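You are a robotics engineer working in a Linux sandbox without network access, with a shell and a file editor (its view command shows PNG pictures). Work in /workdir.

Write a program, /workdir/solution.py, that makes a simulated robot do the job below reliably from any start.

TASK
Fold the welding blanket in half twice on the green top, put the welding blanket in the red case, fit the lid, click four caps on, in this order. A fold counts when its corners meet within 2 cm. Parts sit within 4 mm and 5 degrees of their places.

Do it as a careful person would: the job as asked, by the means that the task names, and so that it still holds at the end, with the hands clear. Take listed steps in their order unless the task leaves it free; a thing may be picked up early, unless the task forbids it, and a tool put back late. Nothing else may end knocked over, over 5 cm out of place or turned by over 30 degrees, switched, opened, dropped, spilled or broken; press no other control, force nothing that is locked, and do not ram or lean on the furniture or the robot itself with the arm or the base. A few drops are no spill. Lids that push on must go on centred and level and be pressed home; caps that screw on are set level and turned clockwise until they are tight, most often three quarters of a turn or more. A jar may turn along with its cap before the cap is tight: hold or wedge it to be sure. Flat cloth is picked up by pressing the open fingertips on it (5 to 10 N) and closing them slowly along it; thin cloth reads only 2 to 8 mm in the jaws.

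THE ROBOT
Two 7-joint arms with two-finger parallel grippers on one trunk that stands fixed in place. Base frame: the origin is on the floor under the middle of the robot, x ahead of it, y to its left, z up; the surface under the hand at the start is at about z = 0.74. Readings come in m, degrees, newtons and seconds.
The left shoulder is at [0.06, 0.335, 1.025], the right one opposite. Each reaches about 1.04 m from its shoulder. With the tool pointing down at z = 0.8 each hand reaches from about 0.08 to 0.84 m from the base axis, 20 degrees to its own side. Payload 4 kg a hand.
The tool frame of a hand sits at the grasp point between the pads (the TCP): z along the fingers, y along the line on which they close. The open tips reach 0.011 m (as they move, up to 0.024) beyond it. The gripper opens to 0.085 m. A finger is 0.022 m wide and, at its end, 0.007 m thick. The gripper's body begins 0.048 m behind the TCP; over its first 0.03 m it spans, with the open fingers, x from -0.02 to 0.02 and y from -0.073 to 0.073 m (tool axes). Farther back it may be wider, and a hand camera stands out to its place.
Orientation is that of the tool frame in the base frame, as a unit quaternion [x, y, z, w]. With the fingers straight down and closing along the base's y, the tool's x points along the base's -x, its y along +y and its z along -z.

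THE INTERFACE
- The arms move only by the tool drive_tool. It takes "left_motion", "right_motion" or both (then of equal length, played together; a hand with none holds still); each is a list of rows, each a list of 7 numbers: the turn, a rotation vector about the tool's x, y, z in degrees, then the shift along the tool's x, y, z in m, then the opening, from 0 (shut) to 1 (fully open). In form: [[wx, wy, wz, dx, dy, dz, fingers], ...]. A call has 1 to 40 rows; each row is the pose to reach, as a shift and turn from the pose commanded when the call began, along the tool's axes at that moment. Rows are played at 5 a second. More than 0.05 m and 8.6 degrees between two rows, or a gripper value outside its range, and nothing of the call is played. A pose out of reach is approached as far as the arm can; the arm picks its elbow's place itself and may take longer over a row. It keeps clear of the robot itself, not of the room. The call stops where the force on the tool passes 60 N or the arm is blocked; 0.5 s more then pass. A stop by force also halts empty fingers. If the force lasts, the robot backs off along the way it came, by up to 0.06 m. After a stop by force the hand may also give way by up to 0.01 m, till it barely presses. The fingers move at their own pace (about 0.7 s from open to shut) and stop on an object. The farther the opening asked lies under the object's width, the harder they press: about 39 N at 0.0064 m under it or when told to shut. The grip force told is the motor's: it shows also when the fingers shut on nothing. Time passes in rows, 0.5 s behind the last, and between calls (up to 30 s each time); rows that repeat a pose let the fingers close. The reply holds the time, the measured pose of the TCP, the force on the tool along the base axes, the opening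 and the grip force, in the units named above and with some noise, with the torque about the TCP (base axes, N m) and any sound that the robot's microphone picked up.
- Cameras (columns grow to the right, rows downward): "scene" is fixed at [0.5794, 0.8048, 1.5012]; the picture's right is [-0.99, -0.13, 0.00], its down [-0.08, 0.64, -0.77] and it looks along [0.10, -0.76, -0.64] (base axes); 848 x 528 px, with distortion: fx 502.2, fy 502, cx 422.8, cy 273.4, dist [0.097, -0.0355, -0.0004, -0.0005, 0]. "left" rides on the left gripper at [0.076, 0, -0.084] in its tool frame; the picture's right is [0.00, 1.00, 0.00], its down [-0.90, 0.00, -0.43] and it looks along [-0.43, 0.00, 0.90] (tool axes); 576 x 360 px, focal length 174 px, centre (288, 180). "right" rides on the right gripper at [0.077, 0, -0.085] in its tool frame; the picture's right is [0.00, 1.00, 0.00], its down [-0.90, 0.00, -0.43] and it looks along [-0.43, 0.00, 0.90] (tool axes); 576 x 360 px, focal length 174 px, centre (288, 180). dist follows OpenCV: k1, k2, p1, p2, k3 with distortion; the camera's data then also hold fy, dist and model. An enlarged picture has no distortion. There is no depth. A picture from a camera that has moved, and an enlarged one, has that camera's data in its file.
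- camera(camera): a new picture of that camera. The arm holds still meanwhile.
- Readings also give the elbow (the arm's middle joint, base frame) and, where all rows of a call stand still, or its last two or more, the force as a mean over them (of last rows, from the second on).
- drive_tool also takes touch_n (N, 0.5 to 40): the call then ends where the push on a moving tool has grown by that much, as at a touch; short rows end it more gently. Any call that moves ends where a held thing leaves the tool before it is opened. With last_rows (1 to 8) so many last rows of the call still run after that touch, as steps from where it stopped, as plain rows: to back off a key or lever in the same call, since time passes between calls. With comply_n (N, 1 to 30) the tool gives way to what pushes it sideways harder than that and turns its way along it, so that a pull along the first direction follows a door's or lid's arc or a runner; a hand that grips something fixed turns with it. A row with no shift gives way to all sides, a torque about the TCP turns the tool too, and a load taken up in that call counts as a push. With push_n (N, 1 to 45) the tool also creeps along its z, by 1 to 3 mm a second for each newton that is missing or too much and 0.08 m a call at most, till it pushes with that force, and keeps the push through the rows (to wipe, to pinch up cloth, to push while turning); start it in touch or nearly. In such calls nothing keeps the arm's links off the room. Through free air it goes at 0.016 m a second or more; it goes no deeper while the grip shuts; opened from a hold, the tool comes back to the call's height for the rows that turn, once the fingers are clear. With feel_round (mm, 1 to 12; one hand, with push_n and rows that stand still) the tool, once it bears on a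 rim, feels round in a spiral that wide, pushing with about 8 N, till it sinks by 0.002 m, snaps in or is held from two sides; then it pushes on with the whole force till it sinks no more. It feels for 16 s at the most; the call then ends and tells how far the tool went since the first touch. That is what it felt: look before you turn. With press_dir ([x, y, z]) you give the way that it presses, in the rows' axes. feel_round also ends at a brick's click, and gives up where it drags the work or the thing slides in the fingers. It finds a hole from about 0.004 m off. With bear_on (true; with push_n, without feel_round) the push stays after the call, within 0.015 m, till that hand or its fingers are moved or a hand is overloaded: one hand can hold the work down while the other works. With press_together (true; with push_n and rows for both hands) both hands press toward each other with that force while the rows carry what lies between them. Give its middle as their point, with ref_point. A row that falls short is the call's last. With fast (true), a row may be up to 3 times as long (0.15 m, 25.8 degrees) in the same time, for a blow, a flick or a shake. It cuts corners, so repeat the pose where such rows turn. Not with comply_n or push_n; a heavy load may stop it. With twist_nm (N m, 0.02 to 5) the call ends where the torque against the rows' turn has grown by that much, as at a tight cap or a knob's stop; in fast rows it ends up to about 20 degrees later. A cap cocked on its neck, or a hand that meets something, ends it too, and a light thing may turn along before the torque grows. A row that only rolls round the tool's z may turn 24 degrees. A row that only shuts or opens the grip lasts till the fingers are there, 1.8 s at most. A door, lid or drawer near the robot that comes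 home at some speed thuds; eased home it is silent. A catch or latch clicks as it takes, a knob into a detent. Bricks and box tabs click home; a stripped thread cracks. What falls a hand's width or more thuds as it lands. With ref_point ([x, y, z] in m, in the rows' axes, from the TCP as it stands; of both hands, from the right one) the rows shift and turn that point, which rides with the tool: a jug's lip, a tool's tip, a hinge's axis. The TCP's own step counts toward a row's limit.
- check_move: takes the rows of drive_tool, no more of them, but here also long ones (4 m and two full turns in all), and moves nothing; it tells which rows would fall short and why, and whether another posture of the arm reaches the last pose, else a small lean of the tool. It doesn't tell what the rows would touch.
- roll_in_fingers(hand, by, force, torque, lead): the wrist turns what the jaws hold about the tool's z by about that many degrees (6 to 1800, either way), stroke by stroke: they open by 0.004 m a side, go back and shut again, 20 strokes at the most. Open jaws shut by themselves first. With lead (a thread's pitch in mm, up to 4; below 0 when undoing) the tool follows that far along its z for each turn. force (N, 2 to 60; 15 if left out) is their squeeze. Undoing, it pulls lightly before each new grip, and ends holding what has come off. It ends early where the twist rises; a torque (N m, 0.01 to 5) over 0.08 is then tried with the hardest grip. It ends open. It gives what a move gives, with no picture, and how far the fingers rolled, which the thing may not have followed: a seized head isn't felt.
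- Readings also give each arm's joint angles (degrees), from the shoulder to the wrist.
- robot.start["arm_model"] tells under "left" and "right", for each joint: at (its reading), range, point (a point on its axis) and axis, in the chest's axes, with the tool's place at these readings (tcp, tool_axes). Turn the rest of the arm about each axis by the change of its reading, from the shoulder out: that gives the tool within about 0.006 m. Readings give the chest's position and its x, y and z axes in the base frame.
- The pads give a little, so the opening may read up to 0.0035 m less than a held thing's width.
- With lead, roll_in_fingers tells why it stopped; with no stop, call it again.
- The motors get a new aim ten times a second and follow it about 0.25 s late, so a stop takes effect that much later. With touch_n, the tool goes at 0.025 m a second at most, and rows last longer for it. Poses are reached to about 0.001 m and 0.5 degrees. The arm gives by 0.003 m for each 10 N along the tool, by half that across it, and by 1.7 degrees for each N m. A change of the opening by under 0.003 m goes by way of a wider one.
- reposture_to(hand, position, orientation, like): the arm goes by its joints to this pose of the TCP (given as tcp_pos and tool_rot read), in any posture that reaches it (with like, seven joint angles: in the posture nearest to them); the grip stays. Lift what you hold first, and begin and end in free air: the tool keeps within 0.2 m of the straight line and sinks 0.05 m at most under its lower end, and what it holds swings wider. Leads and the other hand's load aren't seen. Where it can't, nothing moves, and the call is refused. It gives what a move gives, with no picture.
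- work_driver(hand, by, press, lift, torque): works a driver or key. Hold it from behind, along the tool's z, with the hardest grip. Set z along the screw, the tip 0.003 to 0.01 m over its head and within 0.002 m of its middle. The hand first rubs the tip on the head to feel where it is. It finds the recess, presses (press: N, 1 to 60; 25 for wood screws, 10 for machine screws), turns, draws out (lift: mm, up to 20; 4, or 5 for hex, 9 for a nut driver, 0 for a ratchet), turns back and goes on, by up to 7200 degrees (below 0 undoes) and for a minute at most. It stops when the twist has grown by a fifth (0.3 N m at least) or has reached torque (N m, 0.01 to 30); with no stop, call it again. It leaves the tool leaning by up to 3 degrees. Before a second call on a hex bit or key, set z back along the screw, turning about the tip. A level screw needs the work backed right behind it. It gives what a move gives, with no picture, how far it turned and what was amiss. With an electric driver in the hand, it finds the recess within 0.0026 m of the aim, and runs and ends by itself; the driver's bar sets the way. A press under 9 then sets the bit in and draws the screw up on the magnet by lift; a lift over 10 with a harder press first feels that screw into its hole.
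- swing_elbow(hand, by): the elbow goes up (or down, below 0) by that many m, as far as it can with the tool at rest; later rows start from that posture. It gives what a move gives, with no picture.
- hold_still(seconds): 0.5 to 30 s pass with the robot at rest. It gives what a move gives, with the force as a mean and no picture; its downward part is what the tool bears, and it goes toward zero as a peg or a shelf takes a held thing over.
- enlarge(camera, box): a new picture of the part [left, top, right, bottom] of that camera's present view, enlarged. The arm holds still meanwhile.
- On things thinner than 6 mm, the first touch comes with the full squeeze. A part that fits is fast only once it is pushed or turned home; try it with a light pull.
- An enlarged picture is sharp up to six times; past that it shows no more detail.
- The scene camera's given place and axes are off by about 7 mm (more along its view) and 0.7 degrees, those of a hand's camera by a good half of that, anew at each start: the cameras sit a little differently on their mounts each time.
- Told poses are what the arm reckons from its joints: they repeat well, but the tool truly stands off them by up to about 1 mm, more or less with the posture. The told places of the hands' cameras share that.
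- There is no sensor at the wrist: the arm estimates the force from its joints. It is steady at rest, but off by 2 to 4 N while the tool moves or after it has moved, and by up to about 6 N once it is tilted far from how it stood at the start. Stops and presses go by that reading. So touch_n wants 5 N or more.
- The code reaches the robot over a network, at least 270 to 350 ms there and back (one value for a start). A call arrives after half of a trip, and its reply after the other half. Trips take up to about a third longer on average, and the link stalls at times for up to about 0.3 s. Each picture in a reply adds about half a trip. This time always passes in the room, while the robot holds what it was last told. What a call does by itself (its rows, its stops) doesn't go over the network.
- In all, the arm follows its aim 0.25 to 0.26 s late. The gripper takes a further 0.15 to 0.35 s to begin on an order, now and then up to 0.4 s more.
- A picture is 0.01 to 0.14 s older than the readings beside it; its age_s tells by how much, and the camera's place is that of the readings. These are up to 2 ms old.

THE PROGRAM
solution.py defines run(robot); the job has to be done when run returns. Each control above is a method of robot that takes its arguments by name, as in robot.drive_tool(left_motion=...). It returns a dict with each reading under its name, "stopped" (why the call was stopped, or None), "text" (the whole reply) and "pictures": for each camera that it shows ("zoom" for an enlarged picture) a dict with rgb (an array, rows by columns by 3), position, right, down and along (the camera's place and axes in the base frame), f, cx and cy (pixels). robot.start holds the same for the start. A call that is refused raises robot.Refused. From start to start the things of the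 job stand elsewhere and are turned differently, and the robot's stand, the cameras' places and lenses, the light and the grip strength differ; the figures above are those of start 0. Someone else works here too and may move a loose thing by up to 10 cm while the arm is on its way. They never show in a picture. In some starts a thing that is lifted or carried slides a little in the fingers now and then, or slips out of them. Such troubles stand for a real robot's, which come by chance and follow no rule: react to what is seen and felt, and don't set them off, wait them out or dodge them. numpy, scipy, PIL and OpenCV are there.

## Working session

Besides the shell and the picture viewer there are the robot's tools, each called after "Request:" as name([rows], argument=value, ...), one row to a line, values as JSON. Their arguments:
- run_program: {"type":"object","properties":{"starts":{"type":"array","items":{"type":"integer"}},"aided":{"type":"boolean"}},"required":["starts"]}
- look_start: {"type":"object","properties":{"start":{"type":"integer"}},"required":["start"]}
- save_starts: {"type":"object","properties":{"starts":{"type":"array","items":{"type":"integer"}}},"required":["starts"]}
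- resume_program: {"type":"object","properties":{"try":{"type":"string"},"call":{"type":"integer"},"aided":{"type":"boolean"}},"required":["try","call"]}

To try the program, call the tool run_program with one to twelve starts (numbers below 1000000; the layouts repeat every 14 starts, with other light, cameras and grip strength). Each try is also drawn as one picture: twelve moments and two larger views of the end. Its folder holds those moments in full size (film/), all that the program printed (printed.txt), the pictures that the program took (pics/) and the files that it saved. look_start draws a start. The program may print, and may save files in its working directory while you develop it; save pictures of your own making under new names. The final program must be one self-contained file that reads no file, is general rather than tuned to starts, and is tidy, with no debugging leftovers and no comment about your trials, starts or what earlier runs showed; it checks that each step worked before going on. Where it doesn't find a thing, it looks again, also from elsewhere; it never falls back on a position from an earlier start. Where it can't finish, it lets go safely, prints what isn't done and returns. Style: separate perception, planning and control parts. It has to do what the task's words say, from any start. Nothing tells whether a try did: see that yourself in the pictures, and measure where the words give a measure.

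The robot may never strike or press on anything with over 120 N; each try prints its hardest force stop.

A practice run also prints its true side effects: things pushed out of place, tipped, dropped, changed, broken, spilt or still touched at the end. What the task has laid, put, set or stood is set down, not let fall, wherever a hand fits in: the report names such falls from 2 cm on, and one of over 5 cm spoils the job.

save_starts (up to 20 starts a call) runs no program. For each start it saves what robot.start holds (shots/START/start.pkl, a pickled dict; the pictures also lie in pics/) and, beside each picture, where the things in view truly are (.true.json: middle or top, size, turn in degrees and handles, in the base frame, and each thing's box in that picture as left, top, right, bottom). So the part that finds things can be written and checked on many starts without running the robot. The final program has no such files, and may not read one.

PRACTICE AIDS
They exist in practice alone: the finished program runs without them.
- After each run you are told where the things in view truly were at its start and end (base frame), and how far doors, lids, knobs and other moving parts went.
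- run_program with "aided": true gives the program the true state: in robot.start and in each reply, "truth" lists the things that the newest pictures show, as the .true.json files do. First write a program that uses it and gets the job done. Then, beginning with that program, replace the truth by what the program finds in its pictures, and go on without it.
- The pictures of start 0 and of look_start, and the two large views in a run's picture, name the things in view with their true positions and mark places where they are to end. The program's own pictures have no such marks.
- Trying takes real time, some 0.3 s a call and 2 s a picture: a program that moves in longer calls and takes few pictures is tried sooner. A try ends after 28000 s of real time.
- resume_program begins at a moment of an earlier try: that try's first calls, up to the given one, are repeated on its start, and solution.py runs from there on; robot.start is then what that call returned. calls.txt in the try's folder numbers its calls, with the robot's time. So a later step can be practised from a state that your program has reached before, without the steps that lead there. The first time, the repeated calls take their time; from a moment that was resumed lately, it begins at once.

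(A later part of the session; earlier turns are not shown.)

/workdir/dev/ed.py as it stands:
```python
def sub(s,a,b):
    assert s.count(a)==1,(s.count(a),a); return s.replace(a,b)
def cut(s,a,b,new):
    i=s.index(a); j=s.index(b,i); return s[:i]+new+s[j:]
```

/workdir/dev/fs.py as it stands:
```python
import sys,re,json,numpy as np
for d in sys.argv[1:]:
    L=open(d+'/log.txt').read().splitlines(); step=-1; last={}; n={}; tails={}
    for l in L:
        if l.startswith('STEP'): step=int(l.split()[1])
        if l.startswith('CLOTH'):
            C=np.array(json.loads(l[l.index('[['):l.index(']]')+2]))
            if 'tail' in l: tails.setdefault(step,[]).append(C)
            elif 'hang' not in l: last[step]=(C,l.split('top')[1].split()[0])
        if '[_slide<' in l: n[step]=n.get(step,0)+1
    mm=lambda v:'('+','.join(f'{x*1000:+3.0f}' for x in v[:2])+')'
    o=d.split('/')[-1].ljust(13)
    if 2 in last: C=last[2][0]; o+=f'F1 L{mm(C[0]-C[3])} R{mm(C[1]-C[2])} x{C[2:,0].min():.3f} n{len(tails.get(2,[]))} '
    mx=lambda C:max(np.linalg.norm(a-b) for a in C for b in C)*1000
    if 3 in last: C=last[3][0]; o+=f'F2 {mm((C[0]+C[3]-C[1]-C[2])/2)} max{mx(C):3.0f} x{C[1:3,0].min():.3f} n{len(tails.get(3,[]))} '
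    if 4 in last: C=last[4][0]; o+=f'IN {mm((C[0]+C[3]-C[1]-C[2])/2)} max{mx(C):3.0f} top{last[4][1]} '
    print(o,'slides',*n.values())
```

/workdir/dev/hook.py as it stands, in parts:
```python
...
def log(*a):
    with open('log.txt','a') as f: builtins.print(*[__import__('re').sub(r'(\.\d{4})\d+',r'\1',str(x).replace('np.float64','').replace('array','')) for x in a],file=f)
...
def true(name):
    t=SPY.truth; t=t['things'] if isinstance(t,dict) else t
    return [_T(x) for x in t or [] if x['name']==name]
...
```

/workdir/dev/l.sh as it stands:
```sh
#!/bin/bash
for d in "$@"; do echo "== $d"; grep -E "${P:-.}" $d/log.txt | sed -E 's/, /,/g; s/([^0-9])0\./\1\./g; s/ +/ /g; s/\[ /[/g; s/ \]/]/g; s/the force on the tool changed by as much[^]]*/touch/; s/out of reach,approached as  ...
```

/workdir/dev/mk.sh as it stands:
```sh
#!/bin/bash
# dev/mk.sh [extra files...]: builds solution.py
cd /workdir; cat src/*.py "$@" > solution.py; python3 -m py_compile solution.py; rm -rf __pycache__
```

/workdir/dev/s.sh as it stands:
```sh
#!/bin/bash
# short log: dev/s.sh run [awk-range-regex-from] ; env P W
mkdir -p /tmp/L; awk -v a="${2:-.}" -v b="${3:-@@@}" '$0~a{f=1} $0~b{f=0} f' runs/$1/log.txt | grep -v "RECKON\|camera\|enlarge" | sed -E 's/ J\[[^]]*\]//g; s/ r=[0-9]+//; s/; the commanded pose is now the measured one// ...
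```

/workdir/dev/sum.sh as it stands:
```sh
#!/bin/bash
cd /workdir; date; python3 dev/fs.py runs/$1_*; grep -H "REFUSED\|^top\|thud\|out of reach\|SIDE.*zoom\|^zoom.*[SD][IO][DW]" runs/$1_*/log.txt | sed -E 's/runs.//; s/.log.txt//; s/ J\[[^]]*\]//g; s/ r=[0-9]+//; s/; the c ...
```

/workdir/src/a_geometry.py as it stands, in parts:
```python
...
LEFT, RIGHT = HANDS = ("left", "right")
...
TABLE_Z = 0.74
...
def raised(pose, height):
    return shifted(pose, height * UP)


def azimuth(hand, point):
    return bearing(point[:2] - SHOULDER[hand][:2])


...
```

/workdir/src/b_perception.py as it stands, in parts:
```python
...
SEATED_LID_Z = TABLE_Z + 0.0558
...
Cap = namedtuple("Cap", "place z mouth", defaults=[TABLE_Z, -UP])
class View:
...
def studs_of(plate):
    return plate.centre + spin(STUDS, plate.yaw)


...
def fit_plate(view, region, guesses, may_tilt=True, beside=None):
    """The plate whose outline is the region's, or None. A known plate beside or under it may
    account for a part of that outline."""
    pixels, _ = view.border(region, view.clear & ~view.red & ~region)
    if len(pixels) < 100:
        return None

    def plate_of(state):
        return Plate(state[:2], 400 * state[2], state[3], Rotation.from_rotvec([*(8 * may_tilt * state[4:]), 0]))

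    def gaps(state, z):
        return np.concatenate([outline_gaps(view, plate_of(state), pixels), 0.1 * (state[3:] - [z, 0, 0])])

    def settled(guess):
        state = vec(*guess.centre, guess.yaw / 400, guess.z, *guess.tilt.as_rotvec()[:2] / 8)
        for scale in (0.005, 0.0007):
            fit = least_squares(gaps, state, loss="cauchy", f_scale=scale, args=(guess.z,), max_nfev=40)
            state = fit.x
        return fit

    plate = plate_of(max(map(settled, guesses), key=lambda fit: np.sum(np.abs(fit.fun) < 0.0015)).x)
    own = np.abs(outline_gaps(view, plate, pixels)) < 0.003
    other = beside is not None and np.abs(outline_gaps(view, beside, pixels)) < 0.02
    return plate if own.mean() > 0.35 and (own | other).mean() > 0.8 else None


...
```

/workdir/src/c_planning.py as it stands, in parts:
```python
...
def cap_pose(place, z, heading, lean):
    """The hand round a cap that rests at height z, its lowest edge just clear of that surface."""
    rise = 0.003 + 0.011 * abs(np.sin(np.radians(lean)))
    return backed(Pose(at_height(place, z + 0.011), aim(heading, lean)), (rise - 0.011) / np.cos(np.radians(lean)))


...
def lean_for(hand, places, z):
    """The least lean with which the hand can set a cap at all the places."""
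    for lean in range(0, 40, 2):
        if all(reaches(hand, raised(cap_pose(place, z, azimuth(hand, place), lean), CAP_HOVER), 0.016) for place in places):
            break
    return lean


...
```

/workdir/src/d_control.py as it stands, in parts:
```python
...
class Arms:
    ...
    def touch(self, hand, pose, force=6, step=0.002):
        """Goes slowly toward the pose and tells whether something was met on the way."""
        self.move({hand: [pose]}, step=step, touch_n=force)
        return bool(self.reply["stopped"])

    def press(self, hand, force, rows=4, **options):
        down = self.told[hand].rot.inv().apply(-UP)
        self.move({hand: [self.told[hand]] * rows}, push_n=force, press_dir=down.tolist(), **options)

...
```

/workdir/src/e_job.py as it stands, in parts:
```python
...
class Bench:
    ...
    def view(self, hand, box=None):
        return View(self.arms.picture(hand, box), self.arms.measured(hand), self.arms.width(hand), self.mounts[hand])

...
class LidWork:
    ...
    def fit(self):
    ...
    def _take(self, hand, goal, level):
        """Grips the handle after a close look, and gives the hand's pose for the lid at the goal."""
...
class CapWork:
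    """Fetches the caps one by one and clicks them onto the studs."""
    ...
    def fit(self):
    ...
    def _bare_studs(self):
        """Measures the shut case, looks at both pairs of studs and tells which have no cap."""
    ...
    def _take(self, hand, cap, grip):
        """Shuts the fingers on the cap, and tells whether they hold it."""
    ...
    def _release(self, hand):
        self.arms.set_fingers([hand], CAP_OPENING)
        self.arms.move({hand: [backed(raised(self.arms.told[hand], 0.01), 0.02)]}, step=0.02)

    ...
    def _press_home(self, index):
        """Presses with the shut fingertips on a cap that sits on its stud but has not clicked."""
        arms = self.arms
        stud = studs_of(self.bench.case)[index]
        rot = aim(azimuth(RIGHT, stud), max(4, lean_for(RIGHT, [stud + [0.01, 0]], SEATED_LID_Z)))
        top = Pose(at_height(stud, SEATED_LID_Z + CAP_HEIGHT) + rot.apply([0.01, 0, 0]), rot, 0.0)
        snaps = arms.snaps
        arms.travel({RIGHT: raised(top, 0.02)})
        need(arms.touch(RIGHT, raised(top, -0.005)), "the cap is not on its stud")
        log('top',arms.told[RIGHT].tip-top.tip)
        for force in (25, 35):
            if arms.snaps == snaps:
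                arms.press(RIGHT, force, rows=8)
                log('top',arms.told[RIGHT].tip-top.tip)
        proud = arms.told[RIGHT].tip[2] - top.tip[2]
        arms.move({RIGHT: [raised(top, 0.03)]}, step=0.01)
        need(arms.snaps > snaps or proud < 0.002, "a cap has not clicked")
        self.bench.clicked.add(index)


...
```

Request:
run_program(starts=[8,16,26,28,29,30,31,32,33,34], aided=true)

```text
start 8: the program ran to its end; ended at 725 s after 317 calls; force stops 0; side effects: none; picture: runs/050_start8/film.png
truly, at the start (base frame, m): welding blanket middle [0.738, -0.114, 0.741], its own corners [[0.53, 0.087, 0.741], [0.542, -0.314, 0.741], [0.939, -0.309, 0.741], [0.927, 0.093, 0.741]], 100% lying open; green top top [0.87, -0.1, 0.74], turned -90.0 degrees; blanket case top [0.715, -0.485, 0.744], turned -90.0 degrees; case lid middle [0.765, 0.308, 0.758], turned -170.0 degrees; black cap middle [0.56, 0.137, 0.748], turned -68.0 degrees; black cap middle [0.554, 0.212, 0.748], turned 72.0 degrees; black cap middle [0.578, 0.337, 0.748], turned -155.0 degrees; black cap middle [0.541, 0.418, 0.748], turned -119.0 degrees; red case middle [0.715, -0.485, 0.773], turned -90.0 degrees
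truly, at the end (base frame, m): green top top [0.87, -0.1, 0.74], turned -90.0 degrees; blanket case top [0.715, -0.485, 0.744], turned -90.0 degrees; case lid middle [0.714, -0.485, 0.81], turned -90.0 degrees; black cap middle [0.855, -0.425, 0.804], turned -118.0 degrees; black cap middle [0.855, -0.545, 0.804], turned 25.0 degrees; black cap middle [0.575, -0.425, 0.804], turned -135.0 degrees; black cap middle [0.575, -0.545, 0.804], turned 147.0 degrees; red case middle [0.715, -0.485, 0.773], turned -90.0 degrees
Trying to fit the lid: the load slipped from the fingers.
Trying to click the caps on: the load slipped from the fingers.
Trying to click the caps on: the load slipped from the fingers.
The job is done.

start 16: the program ran to its end; ended at 651 s after 263 calls; force stops 0; side effects: none; picture: runs/050_start16/film.png
truly, at the start (base frame, m): welding blanket middle [0.723, -0.067, 0.741], its own corners [[0.513, 0.132, 0.741], [0.529, -0.269, 0.741], [0.926, -0.259, 0.741], [0.91, 0.141, 0.741]], 100% lying open; green top top [0.87, -0.05, 0.74], turned -90.0 degrees; blanket case top [0.715, -0.435, 0.744], turned -90.0 degrees; case lid middle [0.76, 0.354, 0.758], turned -6.0 degrees; black cap middle [0.563, 0.335, 0.748], turned 173.0 degrees; black cap middle [0.553, 0.262, 0.748], turned 1.0 degrees; black cap middle [0.534, 0.177, 0.748], turned -104.0 degrees; black cap middle [0.559, 0.464, 0.748], turned -56.0 degrees; red case middle [0.715, -0.435, 0.773], turned -90.0 degrees
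truly, at the end (base frame, m): green top top [0.87, -0.05, 0.74], turned -90.0 degrees; blanket case top [0.715, -0.435, 0.744], turned -90.0 degrees; case lid middle [0.716, -0.436, 0.81], turned -90.0 degrees; black cap middle [0.575, -0.375, 0.804], turned 117.0 degrees; black cap middle [0.855, -0.495, 0.804], turned -59.0 degrees; black cap middle [0.855, -0.375, 0.804], turned -152.0 degrees; black cap middle [0.575, -0.495, 0.804], turned -150.0 degrees; red case middle [0.715, -0.435, 0.773], turned -90.0 degrees
The job is done.

start 26: the program ran to its end; ended at 741 s after 315 calls; force stops 0; side effects: none; picture: runs/050_start26/film.png
truly, at the start (base frame, m): welding blanket middle [0.767, -0.128, 0.741], its own corners [[0.558, 0.073, 0.741], [0.571, -0.329, 0.741], [0.969, -0.322, 0.741], [0.956, 0.079, 0.741]], 100% lying open; green top top [0.87, -0.1, 0.74], turned -90.0 degrees; blanket case top [0.715, -0.485, 0.744], turned -90.0 degrees; case lid middle [0.774, 0.3, 0.758], turned -90.0 degrees; black cap middle [0.547, 0.131, 0.748], turned -64.0 degrees; black cap middle [0.671, 0.117, 0.748], turned 170.0 degrees; black cap middle [0.567, 0.279, 0.748], turned -137.0 degrees; black cap middle [0.585, 0.427, 0.748], turned 105.0 degrees; red case middle [0.715, -0.485, 0.773], turned -90.0 degrees
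truly, at the end (base frame, m): green top top [0.87, -0.1, 0.74], turned -90.0 degrees; blanket case top [0.715, -0.485, 0.744], turned -90.0 degrees; case lid middle [0.716, -0.486, 0.81], turned -90.0 degrees; black cap middle [0.855, -0.425, 0.804], turned -113.0 degrees; black cap middle [0.855, -0.545, 0.804], turned 121.0 degrees; black cap middle [0.575, -0.425, 0.804], turned 158.0 degrees; black cap middle [0.575, -0.545, 0.804], turned -159.0 degrees; red case middle [0.715, -0.485, 0.773], turned -90.0 degrees
Trying to fit the lid: the load slipped from the fingers.
Trying to click the caps on: the load slipped from the fingers.
The job is done.

start 28: the program ran to its end; ended at 624 s after 261 calls; force stops 0; side effects: none; picture: runs/050_start28/film.png
truly, at the start (base frame, m): welding blanket middle [0.734, -0.071, 0.741], its own corners [[0.535, 0.14, 0.741], [0.529, -0.262, 0.741], [0.926, -0.275, 0.741], [0.933, 0.126, 0.741]], 100% lying open; green top top [0.87, -0.05, 0.74], turned -90.0 degrees; blanket case top [0.715, -0.435, 0.744], turned -90.0 degrees; case lid middle [0.758, 0.323, 0.758], turned 92.0 degrees; black cap middle [0.551, 0.202, 0.748], turned -95.0 degrees; black cap middle [0.547, 0.325, 0.748], turned 1.0 degrees; black cap middle [0.554, 0.252, 0.748], turned -32.0 degrees; black cap middle [0.568, 0.399, 0.748], turned 9.0 degrees; red case middle [0.715, -0.435, 0.773], turned -90.0 degrees
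truly, at the end (base frame, m): green top top [0.87, -0.05, 0.74], turned -90.0 degrees; blanket case top [0.715, -0.435, 0.744], turned -90.0 degrees; case lid middle [0.715, -0.436, 0.81], turned -90.0 degrees; black cap middle [0.855, -0.495, 0.804], turned -154.0 degrees; black cap middle [0.575, -0.495, 0.804], turned -70.0 degrees; black cap middle [0.855, -0.375, 0.804], turned -81.0 degrees; black cap middle [0.575, -0.375, 0.804], turned -61.0 degrees; red case middle [0.715, -0.435, 0.773], turned -90.0 degrees
The job is done.

start 29: the program ran to its end; ended at 714 s after 293 calls; force stops 0; side effects: none; picture: runs/050_start29/film.png
truly, at the start (base frame, m): welding blanket middle [0.775, 0.091, 0.741], its own corners [[0.578, 0.303, 0.741], [0.569, -0.099, 0.741], [0.966, -0.114, 0.741], [0.975, 0.287, 0.741]], 100% lying open; green top top [0.87, 0.1, 0.74], turned -90.0 degrees; blanket case top [0.715, -0.285, 0.744], turned -90.0 degrees; case lid middle [0.76, 0.515, 0.758], turned 0.0 degrees; black cap middle [0.538, 0.43, 0.748], turned -79.0 degrees; black cap middle [0.583, 0.421, 0.748], turned 61.0 degrees; black cap middle [0.583, 0.555, 0.748], turned -127.0 degrees; black cap middle [0.547, 0.373, 0.748], turned 109.0 degrees
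truly, at the end (base frame, m): green top top [0.87, 0.1, 0.74], turned -90.0 degrees; blanket case top [0.715, -0.285, 0.744], turned -90.0 degrees; case lid middle [0.715, -0.286, 0.81], turned -90.0 degrees; black cap middle [0.575, -0.345, 0.804], turned -150.0 degrees; black cap middle [0.855, -0.225, 0.804], turned -6.0 degrees; black cap middle [0.575, -0.225, 0.804], turned 160.0 degrees; black cap middle [0.855, -0.345, 0.804], turned 45.0 degrees
The job is done.

start 30: the program ran to its end; ended at 640 s after 262 calls; force stops 0; side effects: none; picture: runs/050_start30/film.png
truly, at the start (base frame, m): welding blanket middle [0.723, -0.067, 0.741], its own corners [[0.513, 0.132, 0.741], [0.529, -0.269, 0.741], [0.926, -0.259, 0.741], [0.91, 0.141, 0.741]], 100% lying open; green top top [0.87, -0.05, 0.74], turned -90.0 degrees; blanket case top [0.715, -0.435, 0.744], turned -90.0 degrees; case lid middle [0.76, 0.354, 0.758], turned -6.0 degrees; black cap middle [0.563, 0.335, 0.748], turned 173.0 degrees; black cap middle [0.553, 0.262, 0.748], turned 1.0 degrees; black cap middle [0.534, 0.177, 0.748], turned -104.0 degrees; black cap middle [0.559, 0.464, 0.748], turned -56.0 degrees
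truly, at the end (base frame, m): green top top [0.87, -0.05, 0.74], turned -90.0 degrees; blanket case top [0.715, -0.435, 0.744], turned -90.0 degrees; case lid middle [0.714, -0.436, 0.81], turned -90.0 degrees; black cap middle [0.575, -0.495, 0.804], turned 103.0 degrees; black cap middle [0.855, -0.375, 0.804], turned -51.0 degrees; black cap middle [0.855, -0.495, 0.804], turned -163.0 degrees; black cap middle [0.575, -0.375, 0.804], turned -135.0 degrees; red case middle [0.715, -0.435, 0.773], turned -90.0 degrees
The job is done.

start 31: the program ran to its end; ended at 671 s after 287 calls; force stops 0; side effects: none; picture: runs/050_start31/film.png
truly, at the start (base frame, m): welding blanket middle [0.76, 0.0, 0.741], its own corners [[0.55, 0.2, 0.741], [0.563, -0.201, 0.741], [0.961, -0.194, 0.741], [0.948, 0.207, 0.741]], 100% lying open; green top top [0.87, 0.0, 0.74], turned -90.0 degrees; blanket case top [0.715, -0.385, 0.744], turned -90.0 degrees; case lid middle [0.761, 0.382, 0.758], turned -86.0 degrees; black cap middle [0.566, 0.231, 0.748], turned 158.0 degrees; black cap middle [0.544, 0.284, 0.748], turned 124.0 degrees; black cap middle [0.531, 0.501, 0.748], turned 142.0 degrees; black cap middle [0.568, 0.396, 0.748], turned -152.0 degrees; red case middle [0.715, -0.385, 0.773], turned -90.0 degrees
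truly, at the end (base frame, m): green top top [0.87, 0.0, 0.74], turned -90.0 degrees; blanket case top [0.715, -0.385, 0.744], turned -90.0 degrees; case lid middle [0.714, -0.385, 0.81], turned -90.0 degrees; black cap middle [0.855, -0.325, 0.804], turned 110.0 degrees; black cap middle [0.855, -0.445, 0.804], turned 68.0 degrees; black cap middle [0.575, -0.445, 0.804], turned 64.0 degrees; black cap middle [0.575, -0.325, 0.804], turned 138.0 degrees; red case middle [0.715, -0.385, 0.773], turned -90.0 degrees
Trying to fit the lid: the load slipped from the fingers.
Trying to click the caps on: the load slipped from the fingers.
The job is done.

start 32: the program ran to its end; ended at 664 s after 287 calls; force stops 0; side effects: none; picture: runs/050_start32/film.png
truly, at the start (base frame, m): welding blanket middle [0.741, -0.014, 0.741], its own corners [[0.522, 0.175, 0.741], [0.556, -0.225, 0.741], [0.953, -0.197, 0.741], [0.918, 0.202, 0.741]], 100% lying open; green top top [0.87, 0.0, 0.74], turned -90.0 degrees; blanket case top [0.715, -0.385, 0.744], turned -90.0 degrees; case lid middle [0.771, 0.431, 0.758], turned -90.0 degrees; black cap middle [0.571, 0.295, 0.748], turned 29.0 degrees; black cap middle [0.68, 0.226, 0.748], turned 118.0 degrees; black cap middle [0.583, 0.382, 0.748], turned -35.0 degrees; black cap middle [0.738, 0.247, 0.748], turned -61.0 degrees; red case middle [0.715, -0.385, 0.773], turned -90.0 degrees
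truly, at the end (base frame, m): green top top [0.87, 0.0, 0.74], turned -90.0 degrees; blanket case top [0.715, -0.385, 0.744], turned -90.0 degrees; case lid middle [0.715, -0.386, 0.81], turned -90.0 degrees; black cap middle [0.575, -0.445, 0.804], turned -34.0 degrees; black cap middle [0.855, -0.445, 0.804], turned 66.0 degrees; black cap middle [0.575, -0.325, 0.804], turned -98.0 degrees; black cap middle [0.855, -0.325, 0.804], turned -107.0 degrees; red case middle [0.715, -0.385, 0.773], turned -90.0 degrees
Trying to click the caps on: the lid is not on the case.
The job is done.

start 33: the program ran to its end; ended at 713 s after 288 calls; force stops 0; side effects: none; picture: runs/050_start33/film.png
truly, at the start (base frame, m): welding blanket middle [0.757, -0.017, 0.741], its own corners [[0.569, 0.203, 0.741], [0.543, -0.197, 0.741], [0.939, -0.23, 0.741], [0.965, 0.17, 0.741]], 100% lying open; green top top [0.87, 0.0, 0.74], turned -90.0 degrees; blanket case top [0.715, -0.385, 0.744], turned -90.0 degrees; case lid middle [0.757, 0.378, 0.758], turned -174.0 degrees; black cap middle [0.553, 0.28, 0.748], turned 63.0 degrees; black cap middle [0.581, 0.429, 0.748], turned 166.0 degrees; black cap middle [0.579, 0.328, 0.748], turned -141.0 degrees; black cap middle [0.587, 0.487, 0.748], turned 91.0 degrees; red case middle [0.715, -0.385, 0.773], turned -90.0 degrees
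truly, at the end (base frame, m): green top top [0.87, 0.0, 0.74], turned -90.0 degrees; blanket case top [0.714, -0.385, 0.744], turned -90.0 degrees; case lid middle [0.714, -0.385, 0.81], turned -90.0 degrees; black cap middle [0.854, -0.445, 0.804], turned 6.0 degrees; black cap middle [0.574, -0.445, 0.804], turned 90.0 degrees; black cap middle [0.854, -0.325, 0.806], turned 168.0 degrees; black cap middle [0.574, -0.325, 0.804], turned 16.0 degrees; red case middle [0.714, -0.385, 0.773], turned -90.0 degrees
The job is done.

start 34: the program ran to its end; ended at 734 s after 318 calls; force stops 0; side effects: none; picture: runs/050_start34/film.png
truly, at the start (base frame, m): welding blanket middle [0.774, -0.01, 0.741], its own corners [[0.575, 0.201, 0.741], [0.569, -0.201, 0.741], [0.966, -0.214, 0.741], [0.973, 0.187, 0.741]], 100% lying open; green top top [0.87, 0.0, 0.74], turned -90.0 degrees; blanket case top [0.715, -0.385, 0.744], turned -90.0 degrees; case lid middle [0.767, 0.382, 0.758], turned 8.0 degrees; black cap middle [0.561, 0.417, 0.748], turned 135.0 degrees; black cap middle [0.552, 0.225, 0.748], turned -50.0 degrees; black cap middle [0.58, 0.365, 0.748], turned 39.0 degrees; black cap middle [0.543, 0.318, 0.748], turned -54.0 degrees
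truly, at the end (base frame, m): green top top [0.87, 0.0, 0.74], turned -90.0 degrees; blanket case top [0.715, -0.385, 0.744], turned -90.0 degrees; case lid middle [0.715, -0.386, 0.81], turned -90.0 degrees; black cap middle [0.575, -0.325, 0.804], turned 68.0 degrees; black cap middle [0.855, -0.445, 0.804], turned -109.0 degrees; black cap middle [0.575, -0.445, 0.804], turned -40.0 degrees; black cap middle [0.855, -0.325, 0.804], turned -104.0 degrees; red case middle [0.715, -0.385, 0.773], turned -90.0 degrees
Trying to fit the lid: the load slipped from the fingers.
The job is done.
```

```bash
cd /workdir && W=150 dev/sum.sh 050
```

```text
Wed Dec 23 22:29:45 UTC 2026
050_start16  F1 L( -1, -2) R( +1, +4) x0.533 n3 F2 ( -5, +3) max  9 x0.534 n2 IN ( -2, +4) max  8 top0.768  slides 1 1 1
050_start26  F1 L( +0, -3) R( +1, +2) x0.533 n3 F2 ( -7, +3) max 10 x0.533 n2 IN ( -7, +6) max 11 top0.771  slides 1 1 1
050_start28  F1 L( -1, -5) R( +0, +3) x0.524 n3 F2 ( -1, +1) max  7 x0.528 n3 IN ( -1, +5) max  8 top0.771  slides 1 1 1
050_start29  F1 L( -1, -3) R( +1, +2) x0.530 n3 F2 ( -6, +3) max  9 x0.532 n2 IN ( -3, +5) max  8 top0.781  slides 1 1 1
050_start30  F1 L( +2, -1) R( +0, +2) x0.523 n3 F2 ( -3, +6) max 10 x0.517 n2 IN ( -1, +6) max 10 top0.773  slides 1 1 1
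050_start31  F1 L( -2, -3) R( -1, +4) x0.531 n3 F2 ( -8, -3) max 13 x0.527 n2 IN ( -4, -3) max  9 top0.778  slides 1 1 1
050_start32  F1 L( +1, -3) R( +0, +3) x0.530 n3 F2 ( -7, +7) max 13 x0.532 n2 IN ( -5, +7) max 11 top0.773  slides 1 1 1
050_start33  F1 L( +2, -5) R( +4, +1) x0.524 n3 F2 ( -3, +0) max 10 x0.542 n3 IN ( +0, -1) max  6 top0.772  slides 1 1 1
050_start34  F1 L( -3, -2) R( -1, +4) x0.535 n3 F2 ( -8, -3) max 13 x0.536 n2 IN ( -2, -3) max  9 top0.769  slides 1 1 1
050_start8   F1 L( +2, -3) R( -1, +3) x0.529 n3 F2 ( -4, +9) max 12 x0.535 n2 IN ( -2,+12) max 13 top0.772  slides 1 1 1
050_start26:zoom C([ 0.6934 -0.1696] z0.740 DOWN)
050_start26:zoom C([ 0.6937 -0.1707] z0.740 SIDE-76)
050_start28:REFUSED _reposture<reposture<_grip it found no way there; nothing moved
050_start30:REFUSED _reposture<reposture<travel it found no way there; nothing moved
050_start33:top [-0.0015 0.0003 0.0027]
```

```bash
cd /workdir && P="_set_on|_press_home|^top|above|^bare|^stud" W=210 dev/s.sh 050_start33 "STEP 6" | grep -v "_carry\|_release"; P="found lid|PRINT|STEP" dev/s.sh 050_start32 "STEP 5"; grep -h "found lid" runs/0{43,48,50}_*/log.txt | grep "0.81\]" | sed -E 's/.* z(0\.[0-9]+) t.*\[T.*/\1/' | sort | awk '{a[NR]=$1} END{print NR,a[1],a[2],a[3],a[int(NR/2)],a[NR-2],a[NR-1],a[NR]}'
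```

```text
bare {0,1,2,3} set()
stud [.8523 -.4443] [.8544 -.4453] held [. -.] [.8305 -.4413] [T([.832,-.44,.843] t0)] [T([.714,-.385,.773] -90.0 t0 [.74,.807])]
190 [_set_on<fit<go] t=476.1 r [.8565 -.4441 .8224] F[-1.5,-.3,1.3] w.0216 g8
191 [touch<_set_on<fit] t=479.2 r [.8569 -.4451 .8059] F[-.4,.9,2.6] w.0216 g8 !! ["stopped in row 10 (right hand): touch]
192 [set_fingers<_set_on<fit] t=480.8 r [.8568 -.445 .806] F[1.7,-.9,.3] w.0216 g26
193 [press<_set_on<fit] t=484.6 r [.8562 -.4452 .8017] F[-1.7,-1.0,1.8] w.0216 g25 !! ['went: [-.0013,-.0002,-.0044]','heard: snap','sank']
above home [.0003 .0002 -.0005]
stud [.8523 -.3243] [.8551 -.3248] held [. .] [.8303 -.3246] [T([.832,-.325,.845] t0)] [T([.714,-.385,.773] -90.0 t0 [.74,.807])]
217 [_set_on<fit<go] t=540.6 r [.8569 -.3252 .8217] F[-2.5,.8,.2] w.0216 g8
218 [touch<_set_on<fit] t=543.6 r [.8575 -.3249 .8072] F[-2.4,.0,1.6] w.0216 g7 !! ["stopped in row 10 (right hand): touch]
219 [set_fingers<_set_on<fit] t=545.1 r [.857 -.3248 .8077] F[-.2,.8,.3] w.0216 g26
220 [press<_set_on<fit] t=556.2 r [.8565 -.3249 .8017] F[-2.0,1.0,3.0] w.0216 g26 !! ['went: [-.0019,-.0003,-.0021]','sank']
above home [-.0001 -.0002 -.0005]
stud [.5723 -.4444] [.5739 -.4457] held [.003 -.0006] [.5538 -.4404] [T([.552,-.44,.844] t0)] [T([.714,-.385,.773] -90.0 t0 [.74,.807])]
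244 [_set_on<fit<go] t=612.3 r [.5727 -.4454 .8217] F[-.6,.6,.9] w.0216 g8
245 [touch<_set_on<fit] t=615.1 r [.5743 -.4456 .804] F[.0,2.8,5.3] w.0216 g7
246 [set_fingers<_set_on<fit] t=616.8 r [.5744 -.4451 .8034] F[-.5,1.7,4.6] w.0216 g26
247 [press<_set_on<fit] t=623.2 r [.575 -.4455 .8006] F[-.2,.2,.9] w.0216 g25 !! ['went: [.0005,-.0001,-.0025]','sank']
above home [.0026 -.0001 -.0016]
stud [.5723 -.3244] [.5738 -.3254] held [. .] [.5503 -.3248] [T([.551,-.325,.844] t0)] [T([.714,-.385,.773] -90.0 t0 [.74,.807])]
270 [_set_on<fit<go] t=676.7 r [.5757 -.3258 .8218] F[-2.5,.4,.5] w.0216 g8
271 [touch<_set_on<fit] t=679.2 r [.5761 -.3253 .8101] F[.6,-.1,.7] w.0216 g8 !! ["stopped in row 9 (right hand): touch]
272 [set_fingers<_set_on<fit] t=680.7 r [.5762 -.3253 .8103] F[.6,-.1,1.3] w.0216 g26
273 [press<_set_on<fit] t=686.1 r [.5754 -.3248 .8022] F[-1.1,1.2,2.0] w.0216 g26 !! ['went: [-.0008,.0004,-.0011]','heard: snap','sank']
above home [.0002 .0006 -.]
bare set() {0,2,3}
283 [travel<_press_home] t=702.4 r [.864 -.3247 .8385] F[-1.7,1.1,.9] w.0 g21
284 [travel<_press_home] t=703.6 r [.8613 -.3241 .8319] F[-1.5,.4,1.0] w.0 g22
285 [touch<_press_home<fit] t=706.4 r [.8611 -.3242 .8176] F[-2.4,.8,.6] w.0 g17 !! ['heard: snap',"stopped in row 9 (right hand): touch]
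top [-.0015 .0003 .0027]
286 [_press_home<fit<go] t=708.0 r [.8625 -.3242 .8452] F[-.5,.1,-.5] w.0 g22
STEP 5 fit the lid after call 139
found lid P([.7698 .4324] 270.0 z.7438 t[-. .1]) [T([.771,.431,.758] -90.0 t0 [.74,.776])]
found lid P([.7136 -.3864] 270.1 z.7958 t[.1 -.2]) [T([.714,-.386,.81] -90.0 t0 [.792,.828])]
STEP 6 click the caps on after call 171
found lid P([.7163 -.472] 298.0 z1.0136 t[38. 19.6]) [T([.714,-.386,.81] -90.0 t0 [.792,.828])]
PRINT Trying to click the caps on: the lid is not on the case.
STEP 6 click the caps on after call 173
found lid P([.7135 -.3864] 270.1 z.7959 t[.1 -.2]) [T([.714,-.386,.81] -90.0 t0 [.792,.828])]
found lid P([.7141 -.3859] 270.1 z.7957 t[. -.1]) [T([.715,-.386,.81] -90.0 t0 [.792,.828])]
PRINT The job is done.
145 0.7941 0.7941 0.7941 0.7955 0.7961 0.7962 found
```

```bash
cd /workdir && grep -n "^24[89] " runs/050_start33/log.txt | cut -c1-220; python3 - <<'E'
import sys; sys.path.insert(0,'dev')
from ed import *
p='src/b_perception.py'; s=open(p).read()
s=sub(s,'''    plate = plate_of(max(map(settled, guesses), key=lambda fit: np.sum(np.abs(fit.fun) < 0.0015)).x)
''','''    fits = [fit for fit in map(settled, guesses) if -0.02 < fit.x[3] - TABLE_Z < 0.13]
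    if not fits:
        return None
    plate = plate_of(max(fits, key=lambda fit: np.sum(np.abs(fit.fun) < 0.0015)).x)
''')
open(p,'w').write(s)
p='src/e_job.py'; s=open(p).read()
s=sub(s,'''            if arms.snaps == snaps:
                arms.press(RIGHT, force, rows=8)
                log('top',arms.told[RIGHT].tip-top.tip)
''','''            arms.press(RIGHT, force, rows=8)
            log('top',arms.told[RIGHT].tip-top.tip)
            if arms.snaps > snaps:
                break
''')
open(p,'w').write(s)
E
cat > /tmp/x1.py <<'E'
_steps2=steps_of
def steps_of(bench):
    _steps2(bench)
    arms=bench.arms; caps=CapWork(bench)
    def work():
        caps._bare_studs(); log(true('black cap'))
        stud=studs_of(bench.case)[1]; lean=lean_for(RIGHT, studs_of(bench.case), SEATED_LID_Z)
        g=cap_pose(stud,SEATED_LID_Z+.002,azimuth(RIGHT,stud),lean)
        caps._take(RIGHT,Cap(stud,SEATED_LID_Z),g)
        arms.touch(RIGHT,raised(g,.004),5,.001)
        caps._release(RIGHT); bench.view(RIGHT); log(true('black cap'))
        caps._press_home(1); bench.view(RIGHT); log(true('black cap'))
    return [('x',work,1)]
E
(echo "STATE='$(base64 -w0 $(ls -t runs/050_start33/state*.pkl | sort -V | tail -1))'") > /tmp/st.py; dev/mk.sh dev/hook.py /tmp/st.py /tmp/x1.py
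```

```text
471:248 [set_fingers<_release<_set_on] t=625.1 r=870 r [ 0.5758 -0.4459  0.8001] F[-0.9, -1.1, 0.2] w0.0356 g0 J[-26, 36, -19, 108, 33, 20, -29] !! ['heard: snap']
472:249 [_release<_set_on<fit] t=626.6 r=871 r [ 0.5692 -0.4445  0.8291] F[-1.9, 1.3, 0.9] w0.0356 g0 J[-29, 33, -23, 108, 31, 24, -26]
```

Request:
resume_program(try="050_start33", call=286, aided=true)

```text
start 33: the program ran to its end; ended at 750 s after 22 calls; force stops 0; side effects: none; picture: runs/051_start33/film.png
truly, at the start (base frame, m): welding blanket middle [0.757, -0.017, 0.741], its own corners [[0.569, 0.203, 0.741], [0.543, -0.197, 0.741], [0.939, -0.23, 0.741], [0.965, 0.17, 0.741]], 100% lying open; green top top [0.87, 0.0, 0.74], turned -90.0 degrees; blanket case top [0.715, -0.385, 0.744], turned -90.0 degrees; case lid middle [0.757, 0.378, 0.758], turned -174.0 degrees; black cap middle [0.553, 0.28, 0.748], turned 63.0 degrees; black cap middle [0.581, 0.429, 0.748], turned 166.0 degrees; black cap middle [0.579, 0.328, 0.748], turned -141.0 degrees; black cap middle [0.587, 0.487, 0.748], turned 91.0 degrees; red case middle [0.715, -0.385, 0.773], turned -90.0 degrees
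truly, at the end (base frame, m): welding blanket middle [0.705, -0.377, 0.748], its own corners [[0.618, -0.476, 0.749], [0.616, -0.472, 0.745], [0.617, -0.476, 0.746], [0.613, -0.474, 0.748]], 26% lying open; green top top [0.87, 0.0, 0.74], turned -90.0 degrees; blanket case top [0.714, -0.385, 0.744], turned -90.0 degrees; case lid middle [0.714, -0.385, 0.81], turned -90.0 degrees; black cap middle [0.854, -0.445, 0.804], turned 6.0 degrees; black cap middle [0.574, -0.445, 0.804], turned 90.0 degrees; black cap middle [0.855, -0.325, 0.806], turned 168.0 degrees; black cap middle [0.574, -0.325, 0.804], turned 16.0 degrees; red case middle [0.714, -0.385, 0.773], turned -90.0 degrees
Trying to x: a cap has not clicked.
Not done: x.
```

```bash
cd /workdir && r=$(ls runs | tail -1); dev/s.sh $r
```

```text
1 [travel<look] t=710.7 r [.6461 -.3824 .9716] F[.6,1.6,2.1] w.0 g22
found lid P([.7133 -.3849] 270.1 z.7955 t[-. -.1]) [T([.714,-.385,.81] -90.0 t0 [.792,.828])]
3 [travel<look] t=713.7 r [.7976 -.3821 .8888] F[-.6,1.2,2.7] w.0 g21
share .0216
share .0358
5 [travel<look] t=717.1 r [.5176 -.3822 .8885] F[-1.1,1.9,.3] w.0 g22
6 [travel<look] t=718.1 r [.5171 -.3795 .8881] F[-2.8,.1,1.5] w.0 g22
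share .0114
share .0228
bare set() set()
[T([.854,-.445,.804] t0),T([.574,-.445,.804] t0),T([.854,-.325,.806] t0),T([.574,-.325,.804] t0)]
8 [travel<_take] t=721.8 r [.8497 -.3249 .8362] F[-3.7,.7,2.3] w.0361 g0
9 [travel<_take] t=723.0 r [.8476 -.3248 .8306] F[-1.1,.3,-.4] w.0361 g0
10 [touch<_take] t=725.0 r [.8533 -.3238 .801] F[-3.6,.7,-.2] w.0361 g0
11 [set_fingers<_take] t=726.6 r [.8535 -.3248 .8019] F[-1.4,.9,1.1] w.0216 g8
12 [touch] t=728.3 r [.8536 -.3248 .8019] F[.7,1.4,-4.4] w.0216 g8
13 [set_fingers<_release] t=730.4 r [.8536 -.3248 .8021] F[-2.4,2.1,1.1] w.0361 g0
14 [_release] t=731.7 r [.8467 -.3244 .8343] F[-1.5,-1.2,1.6] w.0361 g0
[T([.854,-.445,.804] t0),T([.574,-.445,.804] t0),T([.854,-.325,.806] t0),T([.574,-.325,.804] t0)]
16 [travel<_press_home] t=734.2 r [.8631 -.3246 .8349] F[-.6,.7,1.0] w.0 g21
17 [touch<_press_home] t=737.6 r [.863 -.3249 .8177] F[-2.7,.8,.2] w.0 g17 !! ["stopped in row 12 (right hand): touch]
top [.0004 -.0003 .0028]
18 [press<_press_home] t=740.0 r [.8635 -.3246 .8175] F[-13.0,.8,24.1] w.0 g17
top [.0008 -. .0026]
19 [press<_press_home] t=742.5 r [.864 -.3248 .8177] F[-19.2,2.1,35.1] w.0 g17
top [.0013 -.0001 .0028]
20 [_press_home] t=743.9 r [.8641 -.3247 .8179] F[-2.4,1.0,8.5] w.0 g17
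PRINT Trying to x: a cap has not clicked.
21 [let_go] t=745.9 r [.8616 -.3247 .8349] F[-.8,1.3,.5] w.0 g22
22 [travel<rest] t=750.0 r [.4498 -.5506 .98] F[-3.2,.7,1.1] w.0 g21
PRINT Not done: x.
```

```bash
cd /workdir && wc -l src/*.py && cat dev/mk.sh && cat dev/hook.py && cat src/a_geometry.py
```

```text
  138 src/a_geometry.py
  498 src/b_perception.py
  340 src/c_planning.py
  153 src/d_control.py
  631 src/e_job.py
 1760 total
#!/bin/bash
# dev/mk.sh [extra files...]: builds solution.py
cd /workdir; cat src/*.py "$@" > solution.py; python3 -m py_compile solution.py; rm -rf __pycache__


# ---- development hooks
import builtins, time as _time, pickle as _pickle, sys as _sys
np.set_printoptions(precision=4, suppress=True, linewidth=200)
def log(*a):
    with open('log.txt','a') as f: builtins.print(*[__import__('re').sub(r'(\.\d{4})\d+',r'\1',str(x).replace('np.float64','').replace('array','')) for x in a],file=f)
Plate.__repr__=lambda p:f'P({p.centre} {p.yaw:.1f} z{p.z:.4f} t{p.tilt.as_rotvec(degrees=True)[:2].round(1)})'
Sheet.__repr__=lambda p:f'Sheet({p.size} near {p.near[LEFT]} {p.near[RIGHT]} far {p.far[LEFT]} {p.far[RIGHT]})'
Cap.__repr__=lambda c:f'C({c.place} z{c.z:.3f} '+({-1:'up',1:'DOWN'}.get(int(c.mouth[2])) or f'SIDE{bearing(c.mouth):.0f}')+')'
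class _T(dict):
    def __repr__(s): return f"T({s.get('centre')} t{s.get('tilt')})" if 'cap' in s['name'] else f"T({s.get('centre')} {s.get('yaw')} t{s.get('tilt')} {s.get('foot_top_z')})"
_T0=_time.time()
class _Spy:
    def __init__(s,r): s.r=r; s.start=r.start; s.Refused=r.Refused; s.truth=r.start.get('truth'); s.n=0; s.k=0
    def __getattr__(s,name):
        def call(**kw):
            f=_sys._getframe(1); names=[]
            while f:
                if f.f_code.co_name not in('_play','_call','move','call','run','<module>','_run_code','_run_module_code','run_path','_run_module_as_main','<dictcomp>','<listcomp>','attempt','<lambda>','work'): names.append(f.f_code.co_name)
                f=f.f_back
            who='<'.join(names[:3])
            try: L=getattr(s.r,name)(**kw)
            except s.r.Refused as e: log('REFUSED',who,e); raise
            s.n+=1
            if L.get('truth'): s.truth=L['truth']
            if name in('camera','enlarge'): log(f"{s.n} [{who}] {name} {kw['camera']}"); return L
            extra=[l for l in L['text'].splitlines() if not l.startswith(('left_','right_','chest','time','left joints','right joints'))]
            hs=[h for h in HANDS if h+'_motion' in kw or kw.get('hand')==h]
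            def st(h):
                tip=np.array(L[h+'_tcp_pos'])+Rotation.from_quat(L[h+'_tool_rot']).apply([0,0,.023])
                return f"{h[0]} {tip} F{L[h+'_ft_force']} w{L[h+'_gripper_width']} g{L[h+'_grasp_force']:.0f} J{[int(j) for j in L[h+'_joint angles']]}"
            log(f"{s.n} [{who}] t={L['time']} r={_time.time()-_T0:.0f}",' | '.join(map(st,hs)),*(['!!',extra] if extra else []))
            return L
        return call
def true(name):
    t=SPY.truth; t=t['things'] if isinstance(t,dict) else t
    return [_T(x) for x in t or [] if x['name']==name]
def logc(tag):
    t=true('welding blanket')
    if not t: return
    t=t[0]; C=np.array(t['own_corners'])
    log('CLOTH',tag,t['own_corners'],'top',t['top_z'],'open',t['lies_open'],[int(1000*np.linalg.norm(C[i]-C[j])) for i,j in((0,3),(1,2),(0,1),(2,3),(0,2),(1,3))])
def print(*a): log('PRINT',*a); builtins.print(*a)
_steps=steps_of
def steps_of(bench):
    def wrapped(k,name,step):
        def go():
            log('STEP',k,name,'after call',SPY.n)
            _pickle.dump({a:(('P',*v) if isinstance(v,Plate) else v) for a,v in bench.__dict__.items() if a!='arms'}|{'passed_over':[],'caps':[tuple(c) for c in bench.caps],'_bend':bench.arms.wrist_bend,'_k':k},open(f'state{SPY.n}.pkl','wb'))
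            step()
        return go
    out=[(name,wrapped(k,name,step),min(n,globals().get('MAXTRY',9))) for k,(name,step,n) in enumerate(_steps(bench))]
    if 'STATE' in globals():
        import base64
        st=_pickle.loads(base64.b64decode(STATE)); k=st.pop('_k'); bench.arms.wrist_bend=st.pop('_bend')
        bench.__dict__.update({a:(Plate(*v[1:]) if isinstance(v,tuple) and v and isinstance(v[0],str) else v) for a,v in st.items()})
        bench.caps=[Cap(*c) if isinstance(c,tuple) else Cap(c) for c in bench.caps]
        out=[o for i,o in enumerate(out) if i>=k and i in globals().get('ONLY',range(99))]
    elif 'ONLY' in globals(): out=[out[i] for i in ONLY]
    return out
_run=run
def run(robot):
    global SPY
    SPY=_Spy(robot); _run(SPY)
"""Fold the welding blanket twice, lay it in the red case, fit the lid and click four caps on.

The file has five parts: geometry, perception, planning, control, and the job that joins them.
Lengths are in metres, angles in degrees, places in the robot's base frame.
"""
from collections import namedtuple
from contextlib import contextmanager

import cv2
import numpy as np
from scipy import ndimage
from scipy.optimize import least_squares
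from scipy.spatial import cKDTree
from scipy.spatial.transform import Rotation

# ======================================================================================
# Geometry
# ======================================================================================

LEFT, RIGHT = HANDS = ("left", "right")
SIDE = {LEFT: 1, RIGHT: -1}
UP = np.array([0.0, 0.0, 1.0])
SHOULDER = {hand: np.array([0.06, 0.335 * SIDE[hand], 1.025]) for hand in HANDS}
UPPER_ARM, FOREARM, WRIST_TO_TIP = 0.4208, 0.3143, 0.3325
LEAST_SPAN = 0.26
TCP_TO_TIP = 0.023
FULL_OPENING = 0.085
TABLE_Z = 0.74

# A hand's pose: where its shut fingertips are, its orientation and its opening (None keeps it).
Pose = namedtuple("Pose", "tip rot opening", defaults=[None])


def vec(*numbers):
    return np.array(numbers, float)


def at_height(point, z):
    return vec(point[0], point[1], z)


def length(vector):
    return np.linalg.norm(vector, axis=-1)


def wrap(angle, period=360):
    return (angle + period / 2) % period - period / 2


def bearing(vector):
    return np.degrees(np.arctan2(vector[1], vector[0]))


def spin(points, angle):
    """Plane points turned anticlockwise about the origin."""
    cos, sin = np.cos(np.radians(angle)), np.sin(np.radians(angle))
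    return np.asarray(points, float) @ np.array([[cos, sin], [-sin, cos]])


def about(axis, angle):
    return Rotation.from_euler(axis, angle, degrees=True)


def tilt(heading, lean):
    """The turn that leans downward fingers toward a heading."""
    return about("z", heading) * about("y", -lean) * about("z", -heading)


def aim(heading, lean=0.0, roll=0.0):
    """Fingers down and the camera toward the heading; then leaned that way, then rolled."""
    return about("z", heading) * about("y", -lean) * about("x", 180) * about("z", roll)


def shifted(pose, shift):
    return pose._replace(tip=pose.tip + shift)


def raised(pose, height):
    return shifted(pose, height * UP)


def azimuth(hand, point):
    return bearing(point[:2] - SHOULDER[hand][:2])


def arm_span(hand, pose):
    """The distance from the shoulder to the wrist."""
    return length(pose.tip - pose.rot.apply([0, 0, WRIST_TO_TIP]) - SHOULDER[hand])


def reaches(hand, pose, spare=0.01):
    return arm_span(hand, pose) < UPPER_ARM + FOREARM - spare


def within_reach(hand, pose):
    """The pose, leaned away from the shoulder no more than reaching it needs."""
    for lean in range(60):
        leaned = pose._replace(rot=tilt(azimuth(hand, pose.tip), lean) * pose.rot)
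        if reaches(hand, leaned):
            break
    return leaned


def joint_angles(hand, pose, wrist_bend):
    """An elbow-up posture for the pose, with the wrist bent down (1) or up (-1)."""
    mirror = np.diag([1.0, SIDE[hand], 1.0])
    axes = mirror @ pose.rot.as_matrix() @ mirror
    span = mirror @ pose.tip - WRIST_TO_TIP * axes[:, 2] - SHOULDER[LEFT]
    reach = min(length(span), UPPER_ARM + FOREARM - 0.001)
    ahead = span / length(span)
    above = (UP - ahead * ahead[2]) / length(UP - ahead * ahead[2])
    aside = Rotation.from_rotvec(-15 * ahead, degrees=True).apply(above)
    cos = (UPPER_ARM ** 2 + reach ** 2 - FOREARM ** 2) / (2 * UPPER_ARM * reach)
    upper = cos * ahead + np.sqrt(1 - cos ** 2) * aside
    fore = (reach * ahead - UPPER_ARM * upper) / FOREARM
    hinge = np.cross(upper, fore) / length(np.cross(upper, fore))
    upper_axes, fore_axes = (np.stack([np.cross(hinge, z), hinge, z], 1) for z in (upper, fore))
    j1, j2, j3 = Rotation.from_matrix(upper_axes).as_euler("ZYZ", degrees=True)
    j5, j6, j7 = Rotation.from_matrix(fore_axes.T @ axes).as_euler("ZYZ", degrees=True)
    wrist = (j5, j6, j7 + 180) if wrist_bend > 0 else (j5 + 180, -j6, j7)
    return [float(wrap(angle)) for angle in (-j1, j2, j3, np.degrees(np.arccos(upper @ fore)), *wrist)]


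def lean_and_heading(hand, pose):
    """An orientation as a lean (rotation vector) and a heading that the last joint can roll to."""
    fingers = pose.rot.apply([0, 0, 1])
    axis = np.cross(-UP, fingers)
    lean = axis * np.arctan2(length(axis), -fingers[2]) / max(length(axis), 1e-9)
    heading = bearing((Rotation.from_rotvec(-lean) * pose.rot).apply([1, 0, 0]))
    neutral = azimuth(hand, pose.tip) - 10 * SIDE[hand]
    return lean, neutral + wrap(heading - neutral)


def wrist_roll(hand, point, heading):
    """How far the last joint is from the middle of its range, the fingers pointing down."""
    return abs(wrap(heading - azimuth(hand, point) + 10 * SIDE[hand]))
```

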